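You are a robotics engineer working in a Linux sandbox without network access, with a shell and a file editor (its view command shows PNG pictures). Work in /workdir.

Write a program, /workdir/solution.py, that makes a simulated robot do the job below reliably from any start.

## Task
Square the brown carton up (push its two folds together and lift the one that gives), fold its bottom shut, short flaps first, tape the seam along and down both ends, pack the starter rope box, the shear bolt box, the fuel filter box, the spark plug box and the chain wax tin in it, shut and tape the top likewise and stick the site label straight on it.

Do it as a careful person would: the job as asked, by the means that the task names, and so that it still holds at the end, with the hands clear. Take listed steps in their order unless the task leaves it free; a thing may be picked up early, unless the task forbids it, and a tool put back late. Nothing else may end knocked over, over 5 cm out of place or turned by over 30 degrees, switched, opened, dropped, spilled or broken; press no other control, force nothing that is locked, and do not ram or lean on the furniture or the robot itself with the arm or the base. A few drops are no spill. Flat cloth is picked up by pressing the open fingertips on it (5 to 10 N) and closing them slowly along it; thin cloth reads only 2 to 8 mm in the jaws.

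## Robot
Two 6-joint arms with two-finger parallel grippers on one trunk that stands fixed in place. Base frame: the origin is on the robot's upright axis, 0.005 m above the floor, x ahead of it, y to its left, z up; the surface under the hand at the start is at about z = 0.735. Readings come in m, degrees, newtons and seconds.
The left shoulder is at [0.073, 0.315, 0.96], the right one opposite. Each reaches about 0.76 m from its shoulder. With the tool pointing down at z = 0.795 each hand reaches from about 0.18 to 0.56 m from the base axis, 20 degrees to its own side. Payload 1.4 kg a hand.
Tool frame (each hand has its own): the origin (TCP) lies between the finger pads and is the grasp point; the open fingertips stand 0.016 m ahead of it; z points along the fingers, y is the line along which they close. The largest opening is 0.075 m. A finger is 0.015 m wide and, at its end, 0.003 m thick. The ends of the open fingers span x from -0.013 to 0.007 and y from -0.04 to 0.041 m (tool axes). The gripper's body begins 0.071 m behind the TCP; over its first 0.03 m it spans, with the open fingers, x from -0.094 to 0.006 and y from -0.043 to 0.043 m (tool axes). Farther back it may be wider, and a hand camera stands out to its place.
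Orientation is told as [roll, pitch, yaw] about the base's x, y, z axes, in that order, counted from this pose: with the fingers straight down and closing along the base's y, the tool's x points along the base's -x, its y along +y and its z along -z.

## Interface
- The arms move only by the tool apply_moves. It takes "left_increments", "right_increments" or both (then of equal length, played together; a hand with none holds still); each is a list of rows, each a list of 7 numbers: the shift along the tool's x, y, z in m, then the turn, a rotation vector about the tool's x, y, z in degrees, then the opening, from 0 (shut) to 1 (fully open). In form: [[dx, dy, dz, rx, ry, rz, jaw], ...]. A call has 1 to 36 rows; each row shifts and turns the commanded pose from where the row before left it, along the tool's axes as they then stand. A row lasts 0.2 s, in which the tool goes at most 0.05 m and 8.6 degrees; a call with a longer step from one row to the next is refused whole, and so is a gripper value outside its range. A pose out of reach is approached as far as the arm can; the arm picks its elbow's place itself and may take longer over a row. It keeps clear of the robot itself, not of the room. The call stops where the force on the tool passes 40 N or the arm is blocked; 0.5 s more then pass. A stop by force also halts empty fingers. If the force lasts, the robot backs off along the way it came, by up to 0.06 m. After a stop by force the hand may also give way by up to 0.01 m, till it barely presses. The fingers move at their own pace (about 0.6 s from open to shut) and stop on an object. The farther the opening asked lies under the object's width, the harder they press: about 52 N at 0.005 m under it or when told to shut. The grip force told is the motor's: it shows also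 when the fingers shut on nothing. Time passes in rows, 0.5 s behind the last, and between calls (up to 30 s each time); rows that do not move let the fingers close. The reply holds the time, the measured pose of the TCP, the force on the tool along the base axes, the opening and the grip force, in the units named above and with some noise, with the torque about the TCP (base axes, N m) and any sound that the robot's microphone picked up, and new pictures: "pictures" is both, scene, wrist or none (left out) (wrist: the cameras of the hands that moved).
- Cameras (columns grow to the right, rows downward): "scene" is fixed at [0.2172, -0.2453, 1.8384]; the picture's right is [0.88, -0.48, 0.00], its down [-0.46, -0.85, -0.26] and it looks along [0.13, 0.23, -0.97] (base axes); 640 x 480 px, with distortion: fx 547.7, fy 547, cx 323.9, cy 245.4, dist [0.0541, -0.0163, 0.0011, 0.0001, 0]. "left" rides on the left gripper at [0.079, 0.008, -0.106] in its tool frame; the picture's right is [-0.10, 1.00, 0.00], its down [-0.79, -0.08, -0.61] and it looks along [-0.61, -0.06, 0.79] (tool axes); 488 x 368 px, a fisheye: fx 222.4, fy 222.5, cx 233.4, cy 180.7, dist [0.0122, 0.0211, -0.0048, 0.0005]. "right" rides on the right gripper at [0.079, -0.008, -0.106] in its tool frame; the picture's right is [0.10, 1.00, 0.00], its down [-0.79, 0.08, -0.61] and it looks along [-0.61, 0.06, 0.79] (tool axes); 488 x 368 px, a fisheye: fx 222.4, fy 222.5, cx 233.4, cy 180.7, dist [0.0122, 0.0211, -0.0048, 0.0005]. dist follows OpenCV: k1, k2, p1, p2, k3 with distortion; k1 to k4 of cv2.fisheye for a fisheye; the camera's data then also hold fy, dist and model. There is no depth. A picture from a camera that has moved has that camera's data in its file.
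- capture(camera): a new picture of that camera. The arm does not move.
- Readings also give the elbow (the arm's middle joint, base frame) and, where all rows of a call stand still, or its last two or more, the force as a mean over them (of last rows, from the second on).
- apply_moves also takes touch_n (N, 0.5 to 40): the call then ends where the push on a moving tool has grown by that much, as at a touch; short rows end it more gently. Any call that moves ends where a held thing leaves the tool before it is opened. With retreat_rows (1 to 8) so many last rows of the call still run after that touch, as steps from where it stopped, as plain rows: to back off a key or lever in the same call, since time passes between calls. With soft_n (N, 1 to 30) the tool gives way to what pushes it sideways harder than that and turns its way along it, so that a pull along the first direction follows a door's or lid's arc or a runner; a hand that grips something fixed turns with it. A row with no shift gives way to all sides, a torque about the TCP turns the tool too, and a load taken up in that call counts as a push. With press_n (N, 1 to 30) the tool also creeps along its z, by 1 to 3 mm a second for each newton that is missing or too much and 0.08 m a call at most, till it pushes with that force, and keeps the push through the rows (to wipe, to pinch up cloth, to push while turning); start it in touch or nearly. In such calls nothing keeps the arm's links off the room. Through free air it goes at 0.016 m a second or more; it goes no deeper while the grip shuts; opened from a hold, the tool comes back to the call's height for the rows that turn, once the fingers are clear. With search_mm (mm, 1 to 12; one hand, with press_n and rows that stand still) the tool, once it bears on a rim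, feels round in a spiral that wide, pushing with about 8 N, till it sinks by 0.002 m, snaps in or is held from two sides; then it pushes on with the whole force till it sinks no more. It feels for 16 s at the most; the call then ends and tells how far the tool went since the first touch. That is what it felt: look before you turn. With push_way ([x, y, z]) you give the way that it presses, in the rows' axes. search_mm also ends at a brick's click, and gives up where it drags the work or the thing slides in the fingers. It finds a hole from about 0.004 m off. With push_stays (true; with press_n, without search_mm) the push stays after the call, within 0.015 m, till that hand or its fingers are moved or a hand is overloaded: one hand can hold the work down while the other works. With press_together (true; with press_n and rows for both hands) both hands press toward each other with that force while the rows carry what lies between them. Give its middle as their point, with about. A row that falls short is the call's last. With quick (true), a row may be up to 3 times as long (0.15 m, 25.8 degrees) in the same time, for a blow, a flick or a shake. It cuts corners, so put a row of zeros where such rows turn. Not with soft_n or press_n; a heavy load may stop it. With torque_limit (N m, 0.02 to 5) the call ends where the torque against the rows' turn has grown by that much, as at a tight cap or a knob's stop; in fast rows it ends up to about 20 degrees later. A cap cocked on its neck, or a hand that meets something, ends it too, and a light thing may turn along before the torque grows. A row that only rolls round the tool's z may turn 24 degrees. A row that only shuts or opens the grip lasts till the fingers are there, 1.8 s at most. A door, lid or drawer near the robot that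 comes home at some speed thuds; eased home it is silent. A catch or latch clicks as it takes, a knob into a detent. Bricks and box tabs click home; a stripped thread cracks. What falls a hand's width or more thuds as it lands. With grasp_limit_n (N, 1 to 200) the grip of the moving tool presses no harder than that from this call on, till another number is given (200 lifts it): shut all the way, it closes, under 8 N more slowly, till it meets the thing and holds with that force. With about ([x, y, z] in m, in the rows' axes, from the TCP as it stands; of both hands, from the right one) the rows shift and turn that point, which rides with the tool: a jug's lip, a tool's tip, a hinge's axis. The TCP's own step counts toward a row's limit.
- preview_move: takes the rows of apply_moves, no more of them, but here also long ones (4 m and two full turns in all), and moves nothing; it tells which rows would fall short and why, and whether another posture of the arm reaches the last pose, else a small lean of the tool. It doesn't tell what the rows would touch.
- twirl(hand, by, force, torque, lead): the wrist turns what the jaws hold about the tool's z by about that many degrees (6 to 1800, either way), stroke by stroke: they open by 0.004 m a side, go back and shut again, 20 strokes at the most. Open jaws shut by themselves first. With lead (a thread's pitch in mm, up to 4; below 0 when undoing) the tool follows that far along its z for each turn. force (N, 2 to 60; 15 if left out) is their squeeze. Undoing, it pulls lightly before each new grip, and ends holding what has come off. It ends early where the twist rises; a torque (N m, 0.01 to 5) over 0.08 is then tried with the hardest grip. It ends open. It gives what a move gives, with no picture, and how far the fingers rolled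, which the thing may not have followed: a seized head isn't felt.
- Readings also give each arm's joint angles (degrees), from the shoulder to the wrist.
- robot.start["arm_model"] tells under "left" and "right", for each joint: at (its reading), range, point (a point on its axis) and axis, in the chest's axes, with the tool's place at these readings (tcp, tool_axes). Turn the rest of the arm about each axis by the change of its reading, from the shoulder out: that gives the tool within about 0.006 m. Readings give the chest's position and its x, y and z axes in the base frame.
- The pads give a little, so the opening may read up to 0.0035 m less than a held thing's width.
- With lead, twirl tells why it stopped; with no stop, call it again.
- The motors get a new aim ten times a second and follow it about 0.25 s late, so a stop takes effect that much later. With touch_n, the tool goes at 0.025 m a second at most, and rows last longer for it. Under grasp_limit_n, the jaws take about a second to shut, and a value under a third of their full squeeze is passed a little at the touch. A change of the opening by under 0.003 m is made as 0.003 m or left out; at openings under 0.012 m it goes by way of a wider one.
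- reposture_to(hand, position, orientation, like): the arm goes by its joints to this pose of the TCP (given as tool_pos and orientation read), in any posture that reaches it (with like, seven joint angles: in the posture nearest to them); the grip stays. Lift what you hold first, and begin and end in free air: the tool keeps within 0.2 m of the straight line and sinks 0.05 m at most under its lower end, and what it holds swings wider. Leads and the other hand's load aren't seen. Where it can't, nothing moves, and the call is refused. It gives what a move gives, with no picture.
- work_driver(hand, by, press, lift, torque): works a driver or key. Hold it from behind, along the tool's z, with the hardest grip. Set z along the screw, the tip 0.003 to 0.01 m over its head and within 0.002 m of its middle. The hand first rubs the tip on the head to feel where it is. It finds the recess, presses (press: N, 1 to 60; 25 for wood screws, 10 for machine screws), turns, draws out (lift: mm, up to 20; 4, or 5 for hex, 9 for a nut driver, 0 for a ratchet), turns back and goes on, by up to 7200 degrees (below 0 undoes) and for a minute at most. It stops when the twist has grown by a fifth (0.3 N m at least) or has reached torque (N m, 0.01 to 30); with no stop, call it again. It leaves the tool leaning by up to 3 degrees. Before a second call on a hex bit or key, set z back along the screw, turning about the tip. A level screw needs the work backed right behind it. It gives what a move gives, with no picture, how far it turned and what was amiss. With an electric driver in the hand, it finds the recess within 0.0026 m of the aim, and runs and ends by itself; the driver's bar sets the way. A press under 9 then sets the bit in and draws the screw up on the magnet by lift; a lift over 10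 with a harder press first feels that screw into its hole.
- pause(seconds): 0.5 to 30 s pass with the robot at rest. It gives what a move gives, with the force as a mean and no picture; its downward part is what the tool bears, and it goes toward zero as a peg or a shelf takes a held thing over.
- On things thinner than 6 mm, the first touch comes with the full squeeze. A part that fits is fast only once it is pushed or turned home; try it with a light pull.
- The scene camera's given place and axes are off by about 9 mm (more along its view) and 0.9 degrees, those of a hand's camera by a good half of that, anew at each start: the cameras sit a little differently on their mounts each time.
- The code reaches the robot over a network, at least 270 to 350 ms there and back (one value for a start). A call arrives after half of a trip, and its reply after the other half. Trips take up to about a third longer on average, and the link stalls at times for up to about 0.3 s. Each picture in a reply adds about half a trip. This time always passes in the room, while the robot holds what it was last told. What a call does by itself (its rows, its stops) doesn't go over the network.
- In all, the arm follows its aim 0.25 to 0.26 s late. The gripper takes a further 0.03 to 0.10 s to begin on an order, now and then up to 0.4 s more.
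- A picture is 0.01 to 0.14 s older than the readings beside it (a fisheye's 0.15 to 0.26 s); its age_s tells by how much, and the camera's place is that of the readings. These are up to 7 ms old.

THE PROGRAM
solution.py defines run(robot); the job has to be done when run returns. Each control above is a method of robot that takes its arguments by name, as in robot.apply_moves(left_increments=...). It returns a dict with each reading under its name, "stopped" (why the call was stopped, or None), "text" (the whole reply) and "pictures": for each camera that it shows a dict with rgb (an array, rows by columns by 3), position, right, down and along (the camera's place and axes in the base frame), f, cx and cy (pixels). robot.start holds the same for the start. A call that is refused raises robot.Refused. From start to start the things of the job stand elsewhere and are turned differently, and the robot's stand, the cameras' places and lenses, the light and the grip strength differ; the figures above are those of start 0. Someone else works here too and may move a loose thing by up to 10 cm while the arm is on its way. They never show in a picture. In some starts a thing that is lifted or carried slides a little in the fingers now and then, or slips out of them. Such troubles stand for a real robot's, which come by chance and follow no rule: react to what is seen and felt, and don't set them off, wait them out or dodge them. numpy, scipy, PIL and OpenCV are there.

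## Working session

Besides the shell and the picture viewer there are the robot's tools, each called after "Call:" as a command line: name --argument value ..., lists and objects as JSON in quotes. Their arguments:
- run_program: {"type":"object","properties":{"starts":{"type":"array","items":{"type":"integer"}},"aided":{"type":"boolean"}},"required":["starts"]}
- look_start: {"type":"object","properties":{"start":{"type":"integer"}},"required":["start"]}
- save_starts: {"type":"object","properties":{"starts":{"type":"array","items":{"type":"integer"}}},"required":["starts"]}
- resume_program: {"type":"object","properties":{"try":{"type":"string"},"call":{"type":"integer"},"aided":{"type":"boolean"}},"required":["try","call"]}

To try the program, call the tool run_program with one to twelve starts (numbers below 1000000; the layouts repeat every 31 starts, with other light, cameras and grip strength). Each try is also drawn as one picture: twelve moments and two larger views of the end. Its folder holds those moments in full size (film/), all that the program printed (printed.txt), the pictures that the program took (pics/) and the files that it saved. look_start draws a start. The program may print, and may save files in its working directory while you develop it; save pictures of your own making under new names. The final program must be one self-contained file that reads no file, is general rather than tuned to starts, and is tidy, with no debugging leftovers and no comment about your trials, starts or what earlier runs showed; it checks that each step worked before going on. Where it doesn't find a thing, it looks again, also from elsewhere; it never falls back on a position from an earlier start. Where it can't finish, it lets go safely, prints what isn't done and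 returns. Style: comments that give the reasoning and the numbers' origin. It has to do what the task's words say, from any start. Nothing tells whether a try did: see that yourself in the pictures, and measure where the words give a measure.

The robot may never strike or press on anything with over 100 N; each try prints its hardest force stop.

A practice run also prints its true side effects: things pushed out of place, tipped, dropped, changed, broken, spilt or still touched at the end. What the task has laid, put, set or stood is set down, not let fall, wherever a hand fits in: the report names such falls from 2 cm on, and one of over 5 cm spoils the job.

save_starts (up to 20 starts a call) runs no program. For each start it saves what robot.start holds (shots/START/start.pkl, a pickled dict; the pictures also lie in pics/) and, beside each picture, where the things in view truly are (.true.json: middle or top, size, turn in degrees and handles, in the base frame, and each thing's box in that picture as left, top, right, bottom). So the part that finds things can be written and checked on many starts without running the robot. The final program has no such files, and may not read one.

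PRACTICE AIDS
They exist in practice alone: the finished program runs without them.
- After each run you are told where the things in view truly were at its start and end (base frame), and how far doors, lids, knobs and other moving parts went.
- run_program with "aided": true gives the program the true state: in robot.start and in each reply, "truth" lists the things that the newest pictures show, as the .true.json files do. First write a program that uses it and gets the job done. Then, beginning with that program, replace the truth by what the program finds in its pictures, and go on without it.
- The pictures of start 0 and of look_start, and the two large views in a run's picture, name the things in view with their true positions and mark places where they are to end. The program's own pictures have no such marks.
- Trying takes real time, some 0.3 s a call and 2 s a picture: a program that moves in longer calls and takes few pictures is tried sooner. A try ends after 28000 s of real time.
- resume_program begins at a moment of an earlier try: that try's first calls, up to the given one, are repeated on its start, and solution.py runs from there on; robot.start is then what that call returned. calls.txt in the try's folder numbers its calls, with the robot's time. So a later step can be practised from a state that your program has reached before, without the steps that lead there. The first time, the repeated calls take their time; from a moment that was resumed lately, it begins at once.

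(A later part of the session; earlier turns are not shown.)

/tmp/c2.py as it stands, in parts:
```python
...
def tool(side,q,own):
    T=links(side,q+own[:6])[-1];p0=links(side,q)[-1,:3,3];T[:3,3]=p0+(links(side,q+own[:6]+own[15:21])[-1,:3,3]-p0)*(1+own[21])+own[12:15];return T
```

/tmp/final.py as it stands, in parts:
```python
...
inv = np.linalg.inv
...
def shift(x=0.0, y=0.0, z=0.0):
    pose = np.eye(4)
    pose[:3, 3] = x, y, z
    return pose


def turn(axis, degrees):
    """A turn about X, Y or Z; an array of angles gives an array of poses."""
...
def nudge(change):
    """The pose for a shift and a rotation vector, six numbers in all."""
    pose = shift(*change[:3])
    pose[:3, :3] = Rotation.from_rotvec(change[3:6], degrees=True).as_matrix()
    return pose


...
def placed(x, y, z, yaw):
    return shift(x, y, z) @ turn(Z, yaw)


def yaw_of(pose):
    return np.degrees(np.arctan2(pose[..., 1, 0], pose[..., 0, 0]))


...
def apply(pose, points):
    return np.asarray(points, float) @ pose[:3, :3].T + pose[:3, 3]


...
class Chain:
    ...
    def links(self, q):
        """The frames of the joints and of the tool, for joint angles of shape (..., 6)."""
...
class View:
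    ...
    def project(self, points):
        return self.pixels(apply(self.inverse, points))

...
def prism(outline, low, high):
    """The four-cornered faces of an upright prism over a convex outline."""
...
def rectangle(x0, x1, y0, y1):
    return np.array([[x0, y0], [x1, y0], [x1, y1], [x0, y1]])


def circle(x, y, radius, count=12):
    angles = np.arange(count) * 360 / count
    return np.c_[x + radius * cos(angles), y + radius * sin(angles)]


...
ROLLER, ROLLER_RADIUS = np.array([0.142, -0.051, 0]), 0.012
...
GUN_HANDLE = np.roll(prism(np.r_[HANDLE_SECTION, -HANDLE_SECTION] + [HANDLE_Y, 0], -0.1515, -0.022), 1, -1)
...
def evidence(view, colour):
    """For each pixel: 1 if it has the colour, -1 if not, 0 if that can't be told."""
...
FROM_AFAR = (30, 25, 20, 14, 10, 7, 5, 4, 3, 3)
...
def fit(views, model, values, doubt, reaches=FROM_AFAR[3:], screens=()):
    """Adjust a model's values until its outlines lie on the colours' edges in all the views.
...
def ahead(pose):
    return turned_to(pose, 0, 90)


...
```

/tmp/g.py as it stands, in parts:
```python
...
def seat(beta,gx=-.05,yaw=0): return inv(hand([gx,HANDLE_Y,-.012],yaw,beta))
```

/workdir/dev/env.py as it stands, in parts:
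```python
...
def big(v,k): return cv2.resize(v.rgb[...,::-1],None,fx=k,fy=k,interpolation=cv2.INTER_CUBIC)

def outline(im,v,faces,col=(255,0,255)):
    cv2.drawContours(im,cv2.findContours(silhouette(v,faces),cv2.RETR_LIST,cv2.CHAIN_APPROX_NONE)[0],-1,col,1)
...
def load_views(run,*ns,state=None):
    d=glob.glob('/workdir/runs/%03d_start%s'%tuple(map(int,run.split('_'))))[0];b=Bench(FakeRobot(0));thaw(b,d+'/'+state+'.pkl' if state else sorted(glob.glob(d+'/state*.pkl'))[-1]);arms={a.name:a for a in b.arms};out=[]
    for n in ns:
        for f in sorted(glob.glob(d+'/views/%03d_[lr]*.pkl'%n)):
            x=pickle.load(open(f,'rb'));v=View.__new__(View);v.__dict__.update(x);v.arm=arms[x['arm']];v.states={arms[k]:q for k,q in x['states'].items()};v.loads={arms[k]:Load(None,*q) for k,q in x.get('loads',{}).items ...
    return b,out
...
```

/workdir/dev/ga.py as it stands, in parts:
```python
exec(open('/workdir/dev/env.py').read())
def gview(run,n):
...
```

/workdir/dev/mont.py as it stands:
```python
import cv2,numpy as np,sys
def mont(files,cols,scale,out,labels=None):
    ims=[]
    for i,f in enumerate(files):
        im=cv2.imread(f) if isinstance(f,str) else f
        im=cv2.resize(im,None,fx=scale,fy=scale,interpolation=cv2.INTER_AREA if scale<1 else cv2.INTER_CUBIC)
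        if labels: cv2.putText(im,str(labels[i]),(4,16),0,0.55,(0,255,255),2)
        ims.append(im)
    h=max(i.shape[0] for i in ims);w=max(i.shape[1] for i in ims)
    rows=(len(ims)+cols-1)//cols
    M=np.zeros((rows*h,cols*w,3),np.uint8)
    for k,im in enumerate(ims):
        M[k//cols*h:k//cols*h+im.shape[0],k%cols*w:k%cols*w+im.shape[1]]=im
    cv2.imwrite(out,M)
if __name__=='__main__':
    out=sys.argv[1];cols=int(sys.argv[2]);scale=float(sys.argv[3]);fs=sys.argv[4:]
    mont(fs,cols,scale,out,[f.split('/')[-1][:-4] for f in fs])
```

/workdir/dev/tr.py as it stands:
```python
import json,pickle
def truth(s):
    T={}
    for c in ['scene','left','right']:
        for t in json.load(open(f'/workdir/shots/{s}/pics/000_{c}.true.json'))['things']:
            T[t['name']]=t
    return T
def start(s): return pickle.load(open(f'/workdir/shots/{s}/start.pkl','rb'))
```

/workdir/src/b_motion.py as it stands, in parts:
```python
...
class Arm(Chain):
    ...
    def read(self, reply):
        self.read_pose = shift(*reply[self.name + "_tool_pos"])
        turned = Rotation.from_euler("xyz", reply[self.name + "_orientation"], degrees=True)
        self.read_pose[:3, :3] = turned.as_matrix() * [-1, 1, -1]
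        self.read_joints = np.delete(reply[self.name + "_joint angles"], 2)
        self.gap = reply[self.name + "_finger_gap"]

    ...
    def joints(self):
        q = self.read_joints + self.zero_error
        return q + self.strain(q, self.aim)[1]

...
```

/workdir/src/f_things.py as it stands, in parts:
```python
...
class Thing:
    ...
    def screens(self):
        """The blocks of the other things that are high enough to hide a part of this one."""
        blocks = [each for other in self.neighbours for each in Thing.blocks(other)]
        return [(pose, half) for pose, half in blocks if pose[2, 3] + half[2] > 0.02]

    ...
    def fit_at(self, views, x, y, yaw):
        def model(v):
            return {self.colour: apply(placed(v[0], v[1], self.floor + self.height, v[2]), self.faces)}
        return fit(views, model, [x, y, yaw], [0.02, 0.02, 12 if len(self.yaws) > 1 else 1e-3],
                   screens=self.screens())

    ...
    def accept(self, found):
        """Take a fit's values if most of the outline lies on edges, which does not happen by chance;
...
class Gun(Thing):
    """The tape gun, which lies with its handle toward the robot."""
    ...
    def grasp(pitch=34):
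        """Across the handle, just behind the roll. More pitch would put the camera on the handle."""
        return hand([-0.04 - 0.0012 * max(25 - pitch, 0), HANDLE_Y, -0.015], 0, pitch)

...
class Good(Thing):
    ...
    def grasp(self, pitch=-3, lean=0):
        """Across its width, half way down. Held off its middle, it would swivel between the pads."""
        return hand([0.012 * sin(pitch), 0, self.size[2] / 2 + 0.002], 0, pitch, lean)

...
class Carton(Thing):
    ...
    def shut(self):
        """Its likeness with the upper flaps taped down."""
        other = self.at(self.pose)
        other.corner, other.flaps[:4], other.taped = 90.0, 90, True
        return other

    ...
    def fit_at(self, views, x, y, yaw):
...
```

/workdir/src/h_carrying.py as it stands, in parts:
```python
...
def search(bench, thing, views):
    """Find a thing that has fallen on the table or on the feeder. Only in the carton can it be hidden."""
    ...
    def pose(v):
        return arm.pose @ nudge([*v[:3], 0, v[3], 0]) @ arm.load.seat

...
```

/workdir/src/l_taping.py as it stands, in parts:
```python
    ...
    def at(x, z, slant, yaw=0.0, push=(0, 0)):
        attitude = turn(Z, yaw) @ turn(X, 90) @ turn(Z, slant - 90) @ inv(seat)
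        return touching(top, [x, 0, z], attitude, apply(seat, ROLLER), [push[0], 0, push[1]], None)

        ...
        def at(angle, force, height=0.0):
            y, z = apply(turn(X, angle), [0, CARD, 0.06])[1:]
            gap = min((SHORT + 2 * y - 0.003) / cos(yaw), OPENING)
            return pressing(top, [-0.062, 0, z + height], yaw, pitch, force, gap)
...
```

View /workdir/v/a.png

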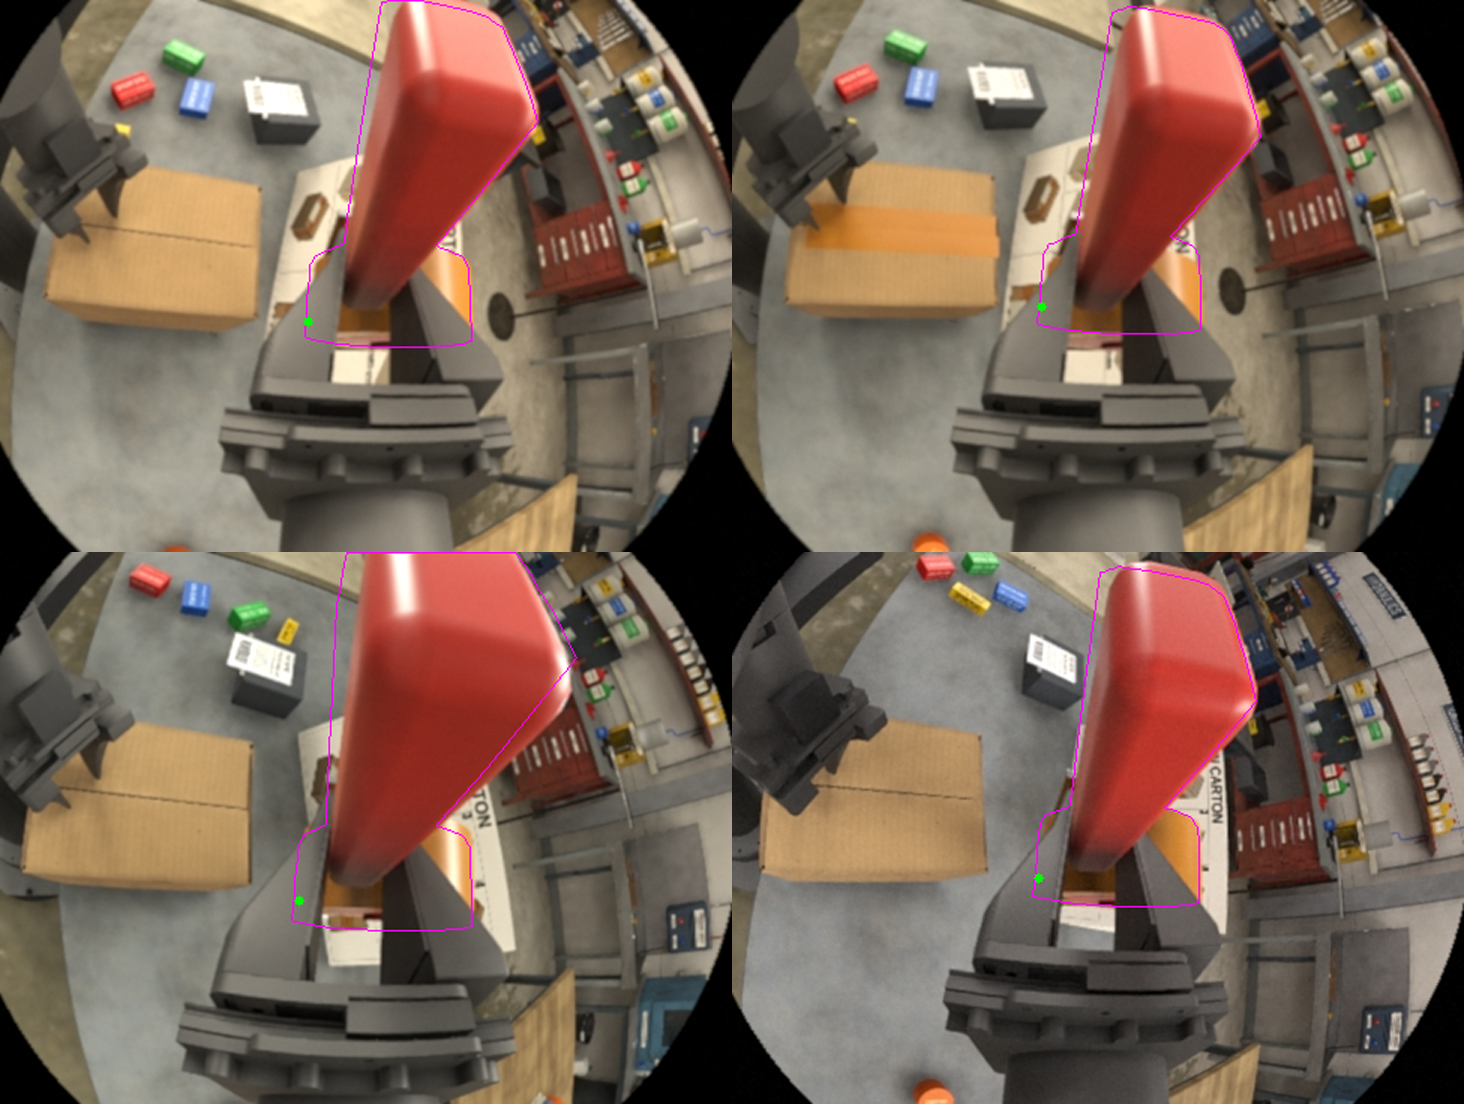

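```bash
cd /workdir && cat > /tmp/ev3.py <<'E'
exec(open('/workdir/dev/env.py').read())
import re
ims=[];D=[]
for s in (218,197,223,132,110,172):
    run='184_%d'%s
    recs=[re.match(r'\s*REC (shut) (\d+) roller\[(.*?)\] axis\[(.*?)\]',l) for l in open('/workdir/runs/184_start%d/log.txt'%s)]
    recs=[(m[1],int(m[2]),np.array(m[3].split(),float),m[4]) for m in recs if m]
    b,V=load_views(run,*[r[1] for r in recs],state='state05')
    c=b.carton.at(ahead(b.carton.pose)).shut()
    for (tag,n,T,ax),v in zip(recs,V):
        if (s,n) in((132,212),(132,245)): continue
        def model(x): return {'card':apply(c.pose@placed(x[0],x[1],0,x[2]),c.faces)}
        f=fit([v],model,np.zeros(3),[.01,.01,4],FROM_AFAR[2:],c.screens())
        top=c.top@placed(*f.values[:2],0,f.values[2]);ld=v.loads[v.arm];tool=v.arm.links(v.joints(v.arm))[-1]
        true=apply(top,(T-[0,0,8])/1e3);uv=v.project(true);um=v.project(apply(tool@ld.seat,ROLLER))
        k=2.4;x0,y0=185,140
        im=cv2.resize(big(v,1)[y0:y0+125,x0:x0+150],None,fx=k,fy=k,interpolation=cv2.INTER_CUBIC);im=np.uint8(255*(im/255.)**.7)
        for p,col in((uv,(0,255,0)),(um,(255,0,255))): cv2.circle(im,np.int32((p-[x0,y0]+.5)*k).tolist(),3,col,-1)
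        cv2.putText(im,'%d %d'%(s,n),(2,12),0,.45,(255,255,0),1);ims.append(im)
        print(s,n,uv.round(1),um.round(1),(apply(inv(tool),true)*1e3).round(),(apply(ld.seat,ROLLER)*1e3).round(),(apply(inv(Gun.grasp()),ROLLER)*1e3).round())
cv2.imwrite('/workdir/v/a.png',np.vstack([np.hstack(ims[i:i+4]) for i in (0,4,8)]))
E
python3 /tmp/ev3.py
```

```text
218 117 [195.3 218.5] [195.5 217.6] [-161.  -34.  107.] [-160.  -33.  108.] [-159.  -33.  105.]
218 155 [196.  216.6] [195.6 216.5] [-160.  -33.  110.] [-159.  -33.  109.] [-159.  -33.  105.]
197 114 [203.9 217.8] [204.4 217.7] [-157.  -34.  106.] [-157.  -33.  106.] [-159.  -33.  105.]
223 113 [199.4 220.1] [200.5 216.5] [-161.  -34.  105.] [-160.  -33.  111.] [-159.  -33.  105.]
223 152 [200.3 218.1] [200.9 212. ] [-160.  -33.  108.] [-156.  -33.  116.] [-159.  -33.  105.]
132 113 [204.  216.9] [205.5 214.2] [-157.  -35.  106.] [-156.  -33.  111.] [-159.  -33.  105.]
132 145 [205.5 214.9] [206.3 204.9] [-158.  -33.  112.] [-149.  -33.  124.] [-159.  -33.  105.]
132 178 [204.8 215.2] [206.3 204.9] [-158.  -34.  111.] [-149.  -33.  124.] [-159.  -33.  105.]
132 278 [204.6 214.4] [205.8 211.9] [-159.  -35.  113.] [-157.  -33.  116.] [-159.  -33.  105.]
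110 130 [203.9 213.6] [204.2 211.8] [-157.  -34.  112.] [-156.  -33.  114.] [-159.  -33.  105.]
172 127 [199.6 223.4] [199.9 232.8] [-161.  -35.  107.] [-168.  -33.   95.] [-159.  -33.  105.]
172 160 [201.1 221.9] [201.1 221.5] [-163.  -33.  111.] [-162.  -33.  111.] [-159.  -33.  105.]
```

View /workdir/v/a.png

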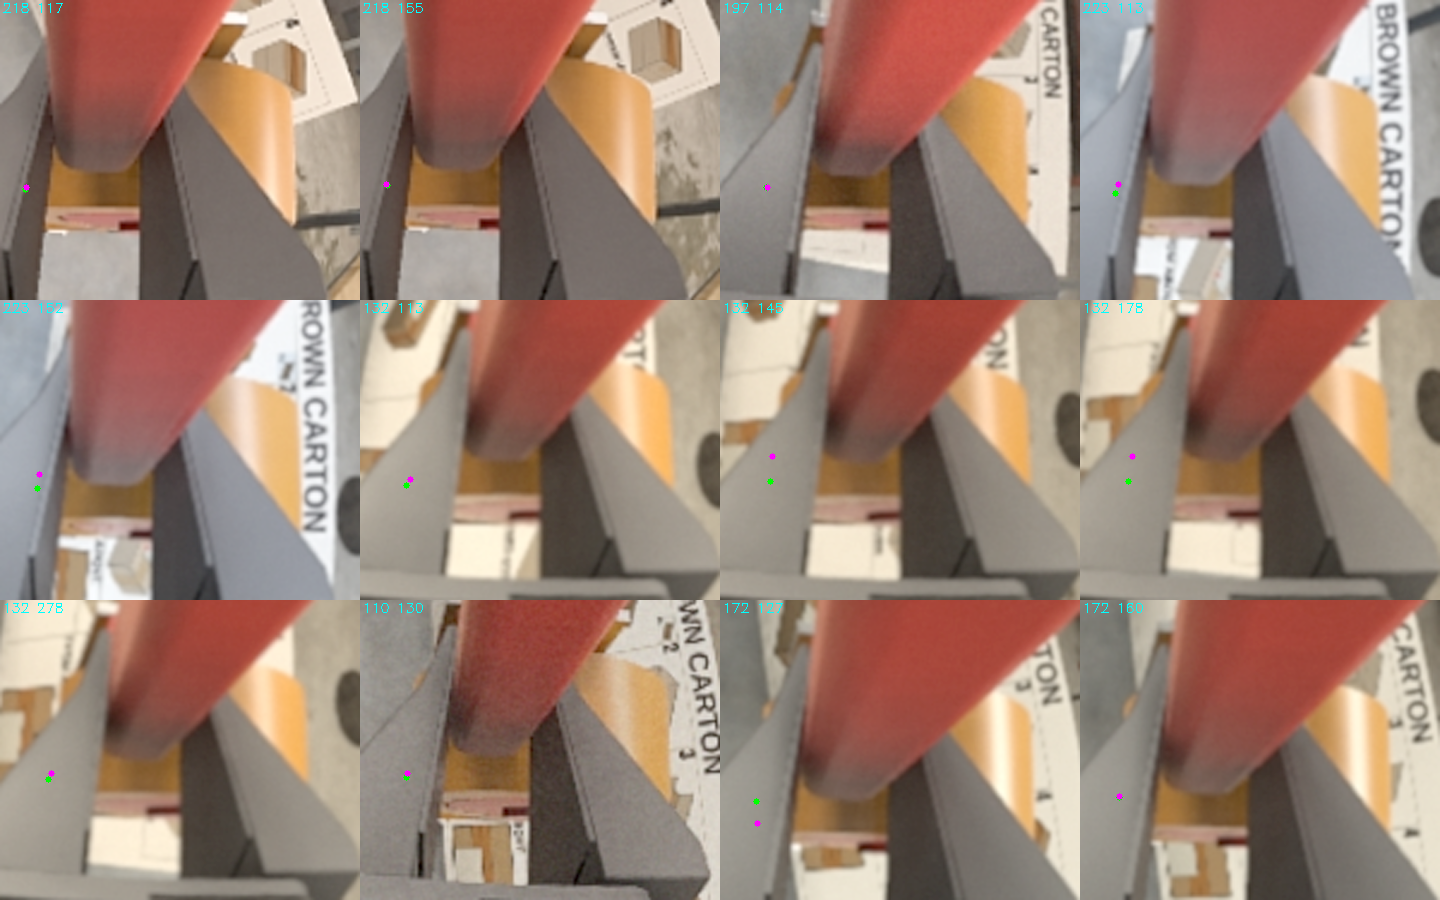

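```bash
cd /workdir && cat > /tmp/ev4.py <<'E'
exec(open('/workdir/dev/env.py').read())
import re
def data():
  D=[]
  for s in (218,197,223,132,110,172):
    run='184_%d'%s
    recs=[re.match(r'\s*REC (shut) (\d+) roller\[(.*?)\] axis\[(.*?)\]',l) for l in open('/workdir/runs/184_start%d/log.txt'%s)]
    for m in filter(None,recs):
        n,T=int(m[2]),np.array(m[3].split(),float)
        b,(v,*W)=load_views(run,n,n-2,n+2,n+4,state='state05');c=b.carton.at(ahead(b.carton.pose)).shut()
        def model(x): return {'card':apply(c.pose@placed(x[0],x[1],0,x[2]),c.faces)}
        f=fit([v],model,np.zeros(3),[.01,.01,4],FROM_AFAR[2:],c.screens())
        top=c.top@placed(*f.values[:2],0,f.values[2]);tool=v.arm.links(v.joints(v.arm))[-1]
        true=apply(inv(tool)@top,(T-[0,0,8])/1e3);lat=(inv(tool)@top)[:3,1]
        for w in W: del w.loads[w.arm];w.maps={}
        D.append((s,n,true,lat,W))
  return D
D=data()
def test(name,faces,doubt=[.006,.003,.006,6],reaches=FROM_AFAR[4:],start=0,k=0):
    E=[];M=[]
    for s,n,true,lat,W in D:
        v=W[k];tool=v.arm.links(v.joints(v.arm))[-1];seat=turn(Y,start)@inv(Gun.grasp())
        P=lambda x:nudge([*x[:3],0,x[3],0])@seat
        f=fit([v],lambda x:{'gun':apply(tool@P(x),faces)},np.zeros(4),doubt,reaches)
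        E.append((apply(P(f.values*[1,0,1,1]),ROLLER)-true)@lat*1e3);M.append(f.match)
    print('%-22s'%name,np.round(E).astype(int),'rms %.1f m %.2f'%(np.sqrt(np.mean(np.square(E))),np.mean(M)),flush=True)
F=Gun().faces
if __name__=='__main__' and len(sys.argv)>1:
  test('none',F,[1e-6]*4);test('old',F);test('old far',F,reaches=FROM_AFAR)
  for x1 in (.10,.15):
    for z in (.026,.029):
        G2=np.vstack([F,prism(rectangle(.02,x1,-.063,.02),.02,z)])
        for st in (0,4,-4): test('plate %g %g st%d'%(x1,z,st),G2,start=st,reaches=FROM_AFAR)
E
python3 /tmp/ev4.py 1
```

```text
none                   [-1 -3 -2  1 -2 -2 -6 -5 -5 -7 -6 -6  0 -2] rms 4.1 m 0.70
old                    [ 1  0  0  5  9  4 -5 -2  2  2  3  3  8  1] rms 4.1 m 0.87
old far                [  1   0   0   7   8  19  -4   1  16  15   4   3 -15   1] rms 9.3 m 0.83
plate 0.1 0.026 st0    [ 4  3  3  4 11 22 -4 -3  0 18  6  0 -9  3] rms 9.0 m 0.87
plate 0.1 0.026 st4    [ 4  4  3  4 12 22 18 19 19 18  7  1 -9  4] rms 12.5 m 0.82
plate 0.1 0.026 st-4   [ 4  3  3  4 11  2 -6 -4 -1 18  6 -1 -9  3] rms 7.0 m 0.88
plate 0.1 0.029 st0    [ 8  8 -2  8 15  1 -4 -3  0  1  1  0 -6  7] rms 6.2 m 0.91
plate 0.1 0.029 st4    [ 9  8  7  9 15 25 -5 -2  1  2  2  1 -6  7] rms 9.4 m 0.88
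plate 0.1 0.029 st-4   [ 8 -3 -2 -1 -4  2 -6 -4 -1  2  0 -1 -6  7] rms 4.1 m 0.92
plate 0.15 0.026 st0   [ 7 -2  5  7 12  1 -4 -3  0  1  1  0 -8  5] rms 5.4 m 0.90
plate 0.15 0.026 st4   [ 7  6  6  7 12 25 21 22 22  7  9  1 -8  5] rms 13.5 m 0.82
plate 0.15 0.026 st-4  [ 7  6  5  7 12  2 -6 -4 -1  2  0 -1 -8  5] rms 5.7 m 0.90
plate 0.15 0.029 st0   [10 -2 -2  0 -3  1 -4 -3  0  1  1  0 -6  8] rms 4.2 m 0.92
plate 0.15 0.029 st4   [10  9  8  9 15  2 -5 -2  1  2  2 13 -6  8] rms 7.9 m 0.86
plate 0.15 0.029 st-4  [10 -3 -2 -1 -4  2 -6 -4 -1  2  0 -1 -6  8] rms 4.5 m 0.91
```

```bash
cd /workdir && cat > /tmp/ev5.py <<'E'
exec(open('/tmp/ev4.py').read())
ims=[]
for s,n,true,lat,W in [D[i] for i in (0,2,4,5,6,11,12,13)]:
    v=W[0];tool=v.arm.links(v.joints(v.arm))[-1];seat=inv(Gun.grasp());P=lambda x:nudge([*x[:3],0,x[3],0])@seat
    f=fit([v],lambda x:{'gun':apply(tool@P(x),F)},np.zeros(4),[.006,.003,.006,6],FROM_AFAR[4:])
    e=evidence(v,'gun');im=big(v,1);im=np.uint8(im*.6+100*np.dstack([e<-.25,e>.25,0*e]));outline(im,v,apply(tool@P(f.values),F));print(s,n,f.values*[1e3,1e3,1e3,1],f.doubt*[1e3,1e3,1e3,1])
    ims.append(cv2.resize(im[:270,170:400],None,fx=1.5,fy=1.5))
cv2.imwrite('/workdir/v/a.png',np.vstack([np.hstack(ims[i:i+4]) for i in (0,4)]))
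E
python3 /tmp/ev5.py
```

```text
218 117 [-1.605  1.149  1.46   0.52 ] [1.693 0.973 2.286 0.9  ]
197 114 [ 1.194  1.165 -0.617  0.4  ] [0.938 0.827 1.92  0.668]
223 152 [-3.578  0.813 -0.257  3.953] [1.879 0.898 3.033 1.326]
132 113 [0.61  1.418 1.3   1.573] [1.124 0.931 1.76  0.601]
132 145 [-1.547  1.307  1.264  0.203] [1.024 1.023 2.133 1.227]
110 130 [0.25  0.444 3.64  1.724] [1.347 0.769 2.101 0.987]
172 127 [-2.409  1.506  2.439  2.167] [1.53  0.801 1.956 0.88 ]
172 160 [-3.678  1.36   3.132  0.758] [1.306 0.731 1.671 0.697]
```

View /workdir/v/a.png

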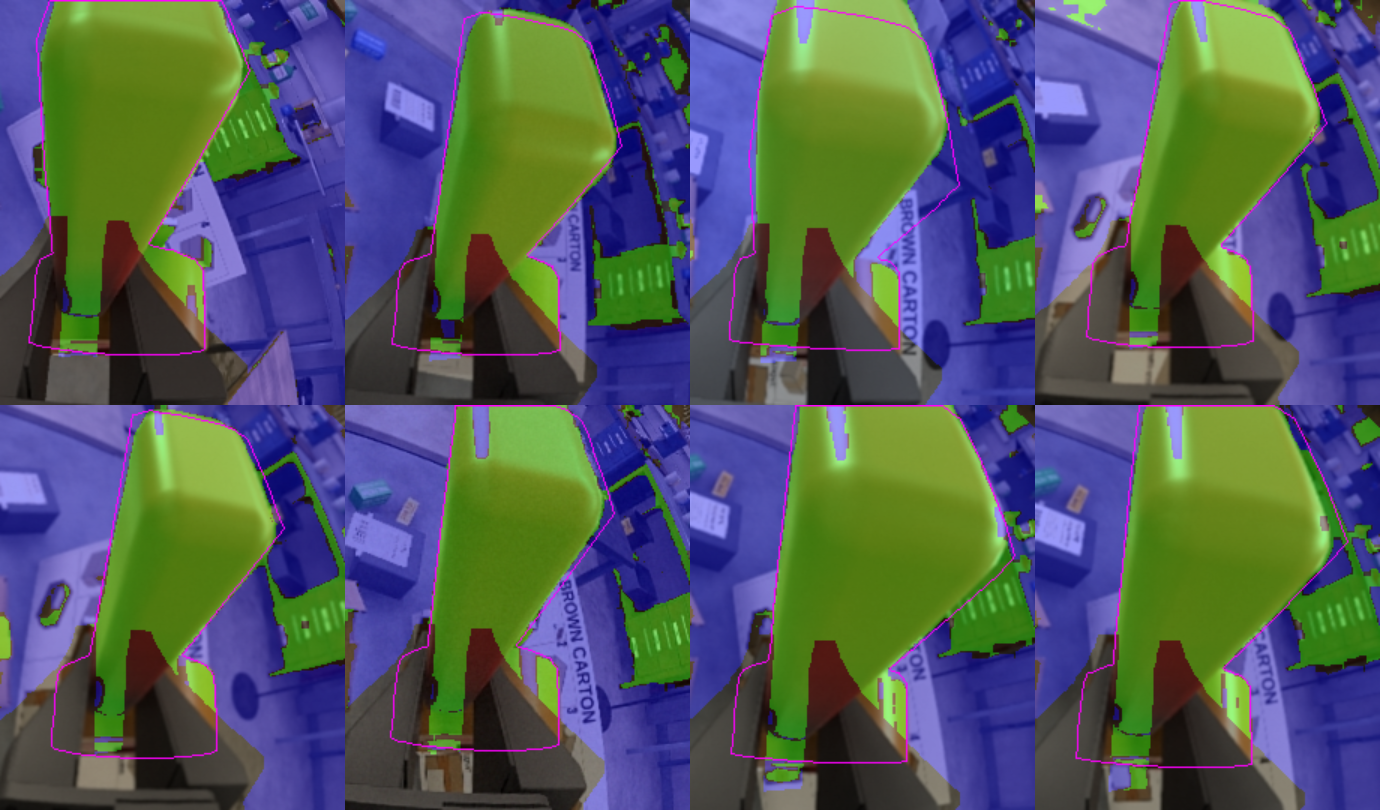

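```bash
cd /workdir && cat > /tmp/ev6.py <<'E'
import glob,re,numpy as np
R=[]
for f in sorted(glob.glob('/workdir/runs/1[2-8]*/log.txt')):
    k=0
    for l in open(f):
        m=re.search(r'gauge #(\d+) tape gun \[(.*?)\] (\S+) (\S+) ?(\w*)',l)
        if m: R.append((f.split('/')[-2].replace('start',''),int(m[1]),*map(float,m[2].split()),float(m[3]),m[5]))
sw=np.array([r[4] for r in R]);print(len(R),np.histogram(sw,[-20,-4,-2,-1,0,1,2,3,4,6,8,12,90])[0],np.median(sw),np.median([r[2:4] for r in R],0))
for r in R:
    if abs(r[4])>3.3 or r[5]<.5: print(*r,end=' | ')
E
python3 /tmp/ev6.py; sed -n '/^def take(/,/^def gauge/p' src/h_carrying.py
```

```text
410 [  3   5   5  25 189 110  22  18  22   7   4   0] 0.916 [0.4695 0.75  ]
126_23 134 0.832 -0.451 4.223 0.8357  | 126_23 296 5.046 4.137 9.626 0.2178  | 126_23 311 6.289 1.94 9.743 0.3112  | 126_23 361 -0.457 0.456 6.083 0.8298  | 126_26 313 0.861 -2.001 4.055 0.8415  | 126_30 137 -4.025 1.177 6.359 0.6312  | 130_38 115 3.844 5.036 10.991 0.4958  | 130_40 100 3.012 -1.126 3.557 0.6931  | 133_48 116 -0.37 -1.06 6.45 0.8598  | 133_61 290 1.813 -7.231 3.568 0.5266  | 137_66 105 2.891 2.759 4.791 0.7078  | 137_66 270 0.463 2.595 4.593 0.6372  | 137_68 105 6.103 5.768 7.639 0.5272  | 137_68 129 -5.697 -7.86 -6.477 0.7264  | 137_68 336 5.913 5.133 10.398 0.5471  | 137_69 129 2.515 -2.033 4.529 0.572  | 137_70 119 4.652 2.992 4.254 0.6726  | 137_76 138 -0.032 -1.403 5.328 0.3149  | 141_71 101 3.137 4.24 3.388 0.7045 False | 141_77 127 0.91 2.132 5.4 0.8359 False | 141_77 303 0.18 1.072 3.566 0.7812 False | 141_82 301 2.019 3.084 3.442 0.8956 True | 141_88 307 1.336 -2.269 5.64 0.6715 False | 144_110 115 -1.385 6.741 3.888 0.817 False | 144_122 101 -0.308 1.696 3.76 0.7606 False | 145_132 109 1.886 5.785 6.826 0.8434 True | 147_142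 307 1.602 0.27 3.474 0.7261 False | 147_148 116 -1.186 0.471 5.718 0.787 True | 147_148 139 0.341 0.497 -3.657 0.8263 False | 147_149 105 -1.409 5.502 3.422 0.7369 True | 148_149 105 -0.268 5.241 3.677 0.6647 True | 149_152 296 -1.441 2.876 4.17 0.973 False | 151_164 333 1.03 2.677 3.434 0.7939 False | 151_168 334 -1.289 1.54 -0.505 0.4584 False | 151_170 310 1.048 1.337 4.753 0.629 False | 151_171 112 1.536 3.638 4.78 0.8368 False | 151_172 147 4.801 -0.127 6.956 0.807 True | 152_176 106 -3.129 0.078 4.746 0.8324 False | 154_195 146 0.986 0.811 5.002 0.8901 False | 154_197 112 1.536 0.797 6.785 0.5254 True | 154_197 144 -0.468 1.529 4.441 0.8299 False | 157_201 298 -1.564 3.065 5.626 0.9036 False | 157_203 287 1.961 3.758 -4.104 0.6114 False | 157_203 301 -0.405 -2.931 5.076 0.8035 False | 157_204 101 2.709 3.193 4.529 0.7883 False | 158_212 316 0.68 0.062 -7.489 0.6425 False | 158_221 277 0.752 -0.805 3.107 0.1842 False | 158_221 294 0.837 -1.5 2.065 0.1893 False | 158_221 306 1.918 -1.537 1.311 0.1914 False | 158_221 313 2.697 -0.913 1.819 0.1144 False | 160_221 318 0.92 0.712 4.861 0.1556 False | 161_221 318 0.92 0.712 4.861 0.1556 False | 163_223 111 -1.365 0.315 4.029 0.7698 False | def take(bench, thing, room_after):
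    """Grasp and lift a thing, unless it is held already."""
    arm = thing.arm
    if arm.load.thing is thing:
        return
    path = bench.reach_for(thing, lambda: {
        arm: needed(best_grasp(bench, thing, room_after), f"take the {thing.name}")})[arm]
    bench.move({arm: path}, speed=0.06)
    if norm(arm.miss) < 0.012:  # else a finger has landed on top
        bench.shut(arm, thing.grip)
    LOG('  take', thing.name, STATE(bench, [arm]))
    if abs(arm.gap - thing.width) > 0.007:
        bench.move({arm: [path[-1]] * 2 + path[::-1]}, speed=0.06)
        raise Failed(f"the grasp missed the {thing.name}")
    thing.home = thing.pose if thing.home is None else thing.home
    # As far as the hand has missed its aim along the jaws' line, they have centred the thing.
    missed = nudge(change_of(path[-1].pose, arm.pose) * [1, 0, 1, 0, 1, 0])
    arm.load, thing.pose = thing.as_load(path[-1].pose @ missed), None
    bench.move({arm: [Aim(shift(z=0.05) @ path[-1].pose)]}, speed=0.06)


def check_hold(arm):
    if has_slipped(arm):
        raise Failed(f"the {arm.load.thing.name} has slipped out")


def gauge(bench, arm):
```

```bash
cd /workdir && cat > /tmp/ev7.py <<'E'
exec(open('/workdir/dev/env.py').read())
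L=[('133_48',116),('137_66',105),('137_68',105),('137_68',336),('141_77',127),('141_88',307),('145_132',109),('147_148',116),('149_152',296),('151_171',112),('151_172',147),('152_176',106),('154_195',146),('154_197',112),('157_201',298),('157_203',301),('157_204',101),('158_212',316)]
ims=[]
for run,n in L:
    try: b,(v,)=load_views(run,n,state='state05')
    except Exception as e: print(run,repr(e)[:50]);continue
    P=v.arm.links(v.joints(v.arm))[-1]@inv(Gun.grasp());im=np.uint8(255*(big(v,1)/255.)**.7);outline(im,v,apply(P,b.gun.faces));im=im[:280,165:405].copy()
    cv2.putText(im,'%s %d'%(run,n),(2,272),0,.45,(255,255,0),1);ims.append(im)
ims+=[0*im]*(-len(ims)%6)
cv2.imwrite('/workdir/v/a.png',np.vstack([np.hstack(ims[i:i+6]) for i in range(0,len(ims),6)]))
E
python3 /tmp/ev7.py
```

```text
(no output)
```

View /workdir/v/a.png

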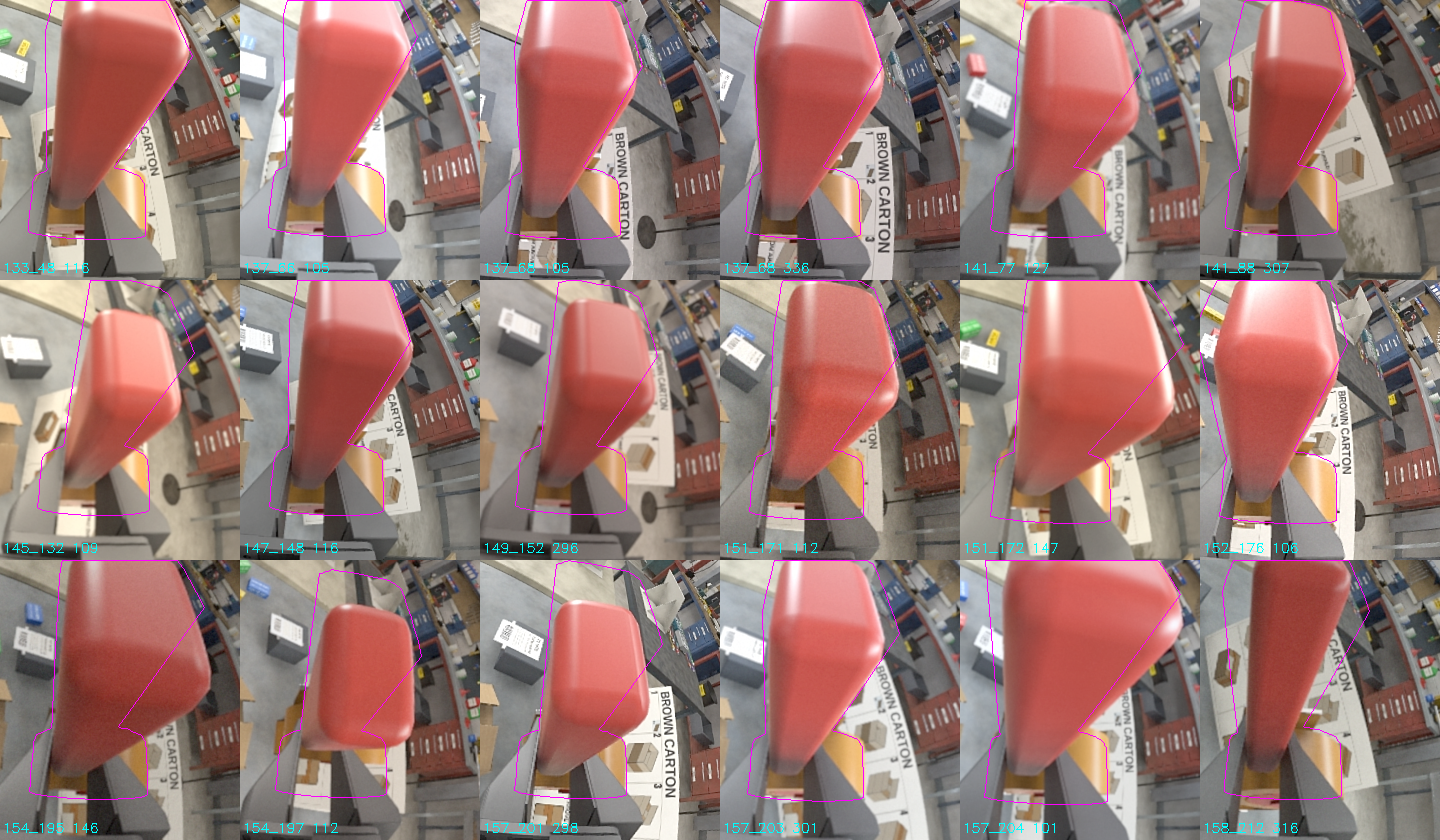

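```bash
cd /workdir && cat > /tmp/ev8.py <<'E'
exec(open('/tmp/ev4.py').read())
L=[('133_48',116),('137_66',105),('137_68',105),('137_68',336),('141_77',127),('141_88',307),('145_132',109),('147_148',116),('149_152',296),('151_171',112),('151_172',147),('152_176',106),('154_195',146),('154_197',112),('157_201',298),('157_203',301),('157_204',101),('158_212',316),('158_221',277),('126_23',296),('137_76',138),('130_38',115)]
X2=[]
for run,n in L:
    b,(v,)=load_views(run,n,state='state05');del v.loads[v.arm];X2.append(v)
def g(v,faces,doubt,pivot):
    tool=v.arm.links(v.joints(v.arm))[-1];seat=inv(Gun.grasp())
    P=lambda x:shift(z=-pivot)@turn(Y,x[3])@shift(z=pivot)@seat@shift(*x[:3])
    fs=[fit([v],lambda x:{'handle':apply(tool@P(x),faces)},[0,0,0,s0],doubt,FROM_AFAR) for s0 in (0,6,12)]
    f=max(fs,key=lambda f:f.match-abs(f.values[3])/100);return f,P(f.values*[1,0,1,1])
def test2(name,*a):
    E=[];M=[]
    for s,n,true,lat,W in D:
        f,P=g(W[0],*a);E.append((apply(P,ROLLER)-true)@lat*1e3);M.append(np.r_[f.values*[1e3,1e3,1e3,1],f.match])
    print('%-14s'%name,np.round(E).astype(int),'mean %.1f sd %.1f'%(np.mean(E),np.std(E)),np.mean(M,0).round(2))
    print('    ',' '.join('%.0f/%.0f'%(f.values[3],f.match*100) for f in (g(v,*a)[0] for v in X2)),flush=True)
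for dz in (.0005,.0015,.003): test2('dz %g'%dz,GUN_HANDLE,[.005,.003,dz,6],0)
E
python3 /tmp/ev8.py
```

```text
dz 0.0005      [ 2  2  0  5  3  1 -4 -2 -3 -2  1 -9  5  1] mean 0.0 sd 3.6 [ 1.7   1.07 -0.07  1.03  0.91]
     -1/67 3/68 0/91 3/91 4/95 0/71 5/84 2/78 4/98 4/96 4/83 1/95 7/75 7/80 6/97 1/84 4/77 0/58 1/8 1/87 1/78 1/93
dz 0.0015      [ 2  0  1  4  2  3  1  2  2  2  1 -4  3  1] mean 1.4 sd 1.8 [ 1.74  1.16 -0.6   1.28  0.93]
     2/75 1/93 2/88 3/87 4/95 -0/70 5/85 1/76 4/98 4/96 5/85 0/94 6/96 7/80 7/95 1/90 4/77 -0/60 1/8 1/85 1/75 1/90
dz 0.003       [ 5 -2 -1  3  2  5  0  2  5  2  4  1  3  2] mean 2.3 sd 2.0 [ 1.96  1.32 -1.08  1.42  0.91]
     -2/62 2/100 0/87 2/82 4/95 1/74 7/89 1/76 5/97 5/93 6/84 0/94 5/94 7/81 7/95 1/87 3/95 -1/64 1/8 1/83 1/78 1/93
```

```bash
cd /workdir && cat > /tmp/ev9.py <<'E'
exec(open('/tmp/ev8.py').read().split('for dz in')[0])
def g(v,mode):
    tool=v.arm.links(v.joints(v.arm))[-1];seat=inv(Gun.grasp())
    P=lambda x:turn(Y,x[3])@seat@shift(*x[:3])
    F=lambda r,s0=0:fit([v],lambda x:{'handle':apply(tool@P(x),GUN_HANDLE)},[0,0,0,s0],[.006,.003,.0015,6],r)
    if mode=='nf': n,f=F(FROM_AFAR[4:]),F(FROM_AFAR);f=f if f.match>n.match+.1 else n
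    if mode=='far': f=F(FROM_AFAR)
    if mode=='wide': f=F((45,40,35)+FROM_AFAR)
    if mode=='wide2': f=F((40,30,25,20,14,10,10))
    return f,P(f.values*[1,0,1,1])
for m in ('nf','far','wide','wide2'): test2(m,m)
E
python3 /tmp/ev9.py
```

```text
nf             [ 2  0  0  4  0  3 -2 -1  0 -3  1 -4  3  0] mean 0.1 sd 2.2 [ 1.56  1.28 -0.49  0.94  0.91]
     2/66 1/96 0/87 2/83 4/95 -0/70 5/84 1/76 4/98 4/96 5/80 -0/94 6/90 7/80 6/97 1/87 4/71 -0/63 1/8 1/78 1/77 1/90
far            [ 2  0  0  4  1  3 -2 -1  0 -3  1 -3  3  2] mean 0.3 sd 2.1 [ 1.95  1.27 -0.52  0.98  0.92]
     -2/72 1/96 0/87 2/83 4/95 -0/70 5/84 1/76 4/98 4/93 5/86 -0/90 6/90 7/80 6/97 1/87 4/77 -0/63 1/8 1/88 1/78 1/90
wide           [ 2  0  0  4  0  3 -2 -1  0 -3  1 -3  3  1] mean 0.3 sd 2.1 [ 1.96  1.28 -0.52  0.97  0.91]
     -2/73 1/99 0/87 2/83 4/95 -0/70 5/84 1/76 4/98 4/96 5/86 -0/91 6/96 7/80 6/97 1/87 4/77 -0/63 1/8 1/75 1/78 1/90
wide2          [-39 -37  -1   4   0   4  -1   0   2  -1   3   0   3   1] mean -4.5 sd 13.9 [ 3.23  1.48 -0.25 -0.32  0.85]
     -9/61 1/100 0/87 2/83 4/96 -1/67 7/87 1/76 -3/66 4/97 5/82 -0/90 6/92 9/81 6/97 1/88 3/91 -3/83 1/8 1/81 1/81 1/91
```

```bash
cd /workdir && cat > /tmp/ev10.py <<'E'
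exec(open('/workdir/dev/env.py').read())
import re,collections
A=collections.defaultdict(list)
for s in (218,197,223,132,110,172):
    run='184_%d'%s
    recs=[re.match(r'\s*REC (\w+) (\d+) roller\[(.*?)\] axis\[(.*?)\] \[(.*?)\]',l) for l in open('/workdir/runs/184_start%d/log.txt'%s)]
    recs=[(m[1],int(m[2]),np.array(m[3].split(),float),np.array(m[5].split(),float)) for m in recs if m]
    b,V=load_views(run,*[r[1] for r in recs],state='state05')
    for (tag,n,T,miss),v in zip(recs,V):
        tool=v.arm.links(v.joints(v.arm))[-1]
        if tag=='shut':
            c=b.carton.shut();c.outline=250;f0=c.fit_at([v],*c.pose[:2,3],yaw_of(c.pose));ok=c.accept(f0);top=ahead(c.top)
            del v.loads[v.arm];v.maps={};P=lambda x:turn(Y,x[3])@inv(Gun.grasp())@shift(*x[:3])
            f=fit([v],lambda x:{'handle':apply(tool@P(x),GUN_HANDLE)},[0,0,0,0],[.006,.003,.0015,6],FROM_AFAR);seat=P(f.values*[1,0,1,1])
            print('\n',s,n,ok,'%.2f %d'%(f0.match,f0.shown),end=' ')
        e=T[1]-apply(inv(top)@tool@seat,ROLLER)[1]*1e3;m=miss@top[:3,1]
        print('%s %d%+d'%(tag[:5],round(e),round(m)),end=' ');A[tag].append((e,m))
print()
for k,a in A.items(): a=np.array(a);print(k,a.mean(0).round(1),a.std(0).round(1),a.sum(1).mean().round(1),a.sum(1).std().round(1))
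E
python3 /tmp/ev10.py
```

```text
 218 117 True 0.89 349 shut -2-1 behin -2+0 start -1+0 onto_ 6+0 pre_a 3+1 to_ed 0+0 round -14+14 round -11-2 near_ -12+3 
 218 155 True 0.68 276 shut -2+0 behin 0+1 start 3+1 onto_ 3+0 pre_a 1+0 to_ed -1+1 round 2+0 near_ 0+2 
 197 114 True 0.99 412 shut 0-1 behin 0+1 start 1-1 onto_ 3+0 pre_a 3+0 to_ed 2-1 round 3-1 near_ 3+2 
 223 113 True 0.93 375 shut -4+1 behin -3+3 start -2+2 onto_ 1+1 pre_a 3+0 to_ed -1+2 round -12+13 round -8-2 near_ -8+2 
 223 152 True 1.00 333 shut -1+1 behin 0+3 start 0+2 onto_ -1+0 pre_a -3+2 to_ed -3+2 round -2-1 near_ -4-4 
 132 113 True 0.98 442 shut -3+0 behin -3+0 start -2-1 onto_ -1+2 pre_a 0-1 to_ed -1-1 round 0-2 near_ -2+0 
 132 145 True 0.95 393 shut 2+0 behin 1+2 start 2+2 onto_ 2-2 pre_a 0-1 to_ed 5+0 round 5-4 near_ 4-3 
 132 178 True 0.97 387 shut 0+0 behin 1+0 start 0+0 onto_ 1+1 pre_a 0+1 to_ed 4+1 round 4-5 near_ 3-4 
 132 212 True 1.00 395 shut 3-1 behin 3+1 start 4+1 onto_ 5+0 pre_a 4+0 to_ed 7+1 round 8-6 near_ 6-3 
 132 245 True 0.93 435 shut 0+0 behin 0+1 start 0+1 onto_ 1+1 pre_a 3+0 to_ed 1+3 round 2-6 near_ 2-5 
 132 278 True 0.93 424 shut -1-1 behin -1+0 start -1+1 onto_ 1+3 pre_a 0-1 to_ed 5-1 round 5-7 near_ 5-2 
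 110 130 True 1.00 384 shut 3+0 behin 4+2 start 3+0 onto_ 4+2 pre_a 4+1 
 172 127 True 1.00 380 shut -3+3 behin -4+3 start -2+3 onto_ -2+4 
 172 160 True 1.00 317 shut -2+4 behin -1+6 start -2+4 onto_ -1+4 pre_a -1+4 to_ed 0+4 round 1+1 near_ 1+6 
shut [-0.7  0.4] [2.1 1.4] -0.3 1.9
behind [-0.3  1.7] [2.  1.5] 1.3 2.2
start [0.4 1.1] [2.  1.4] 1.6 2.2
onto_top [1.6 1.1] [2.3 1.6] 2.7 1.9
pre_along [1.3 0.3] [2.2 1.3] 1.6 2.2
to_edge [1.5 1. ] [2.9 1.6] 2.4 2.8
round_edge [-1.2 -0.6] [6.8 6.3] -1.8 4.4
near_wall [-0.  -0.4] [5.3 3.3] -0.4 4.8
```

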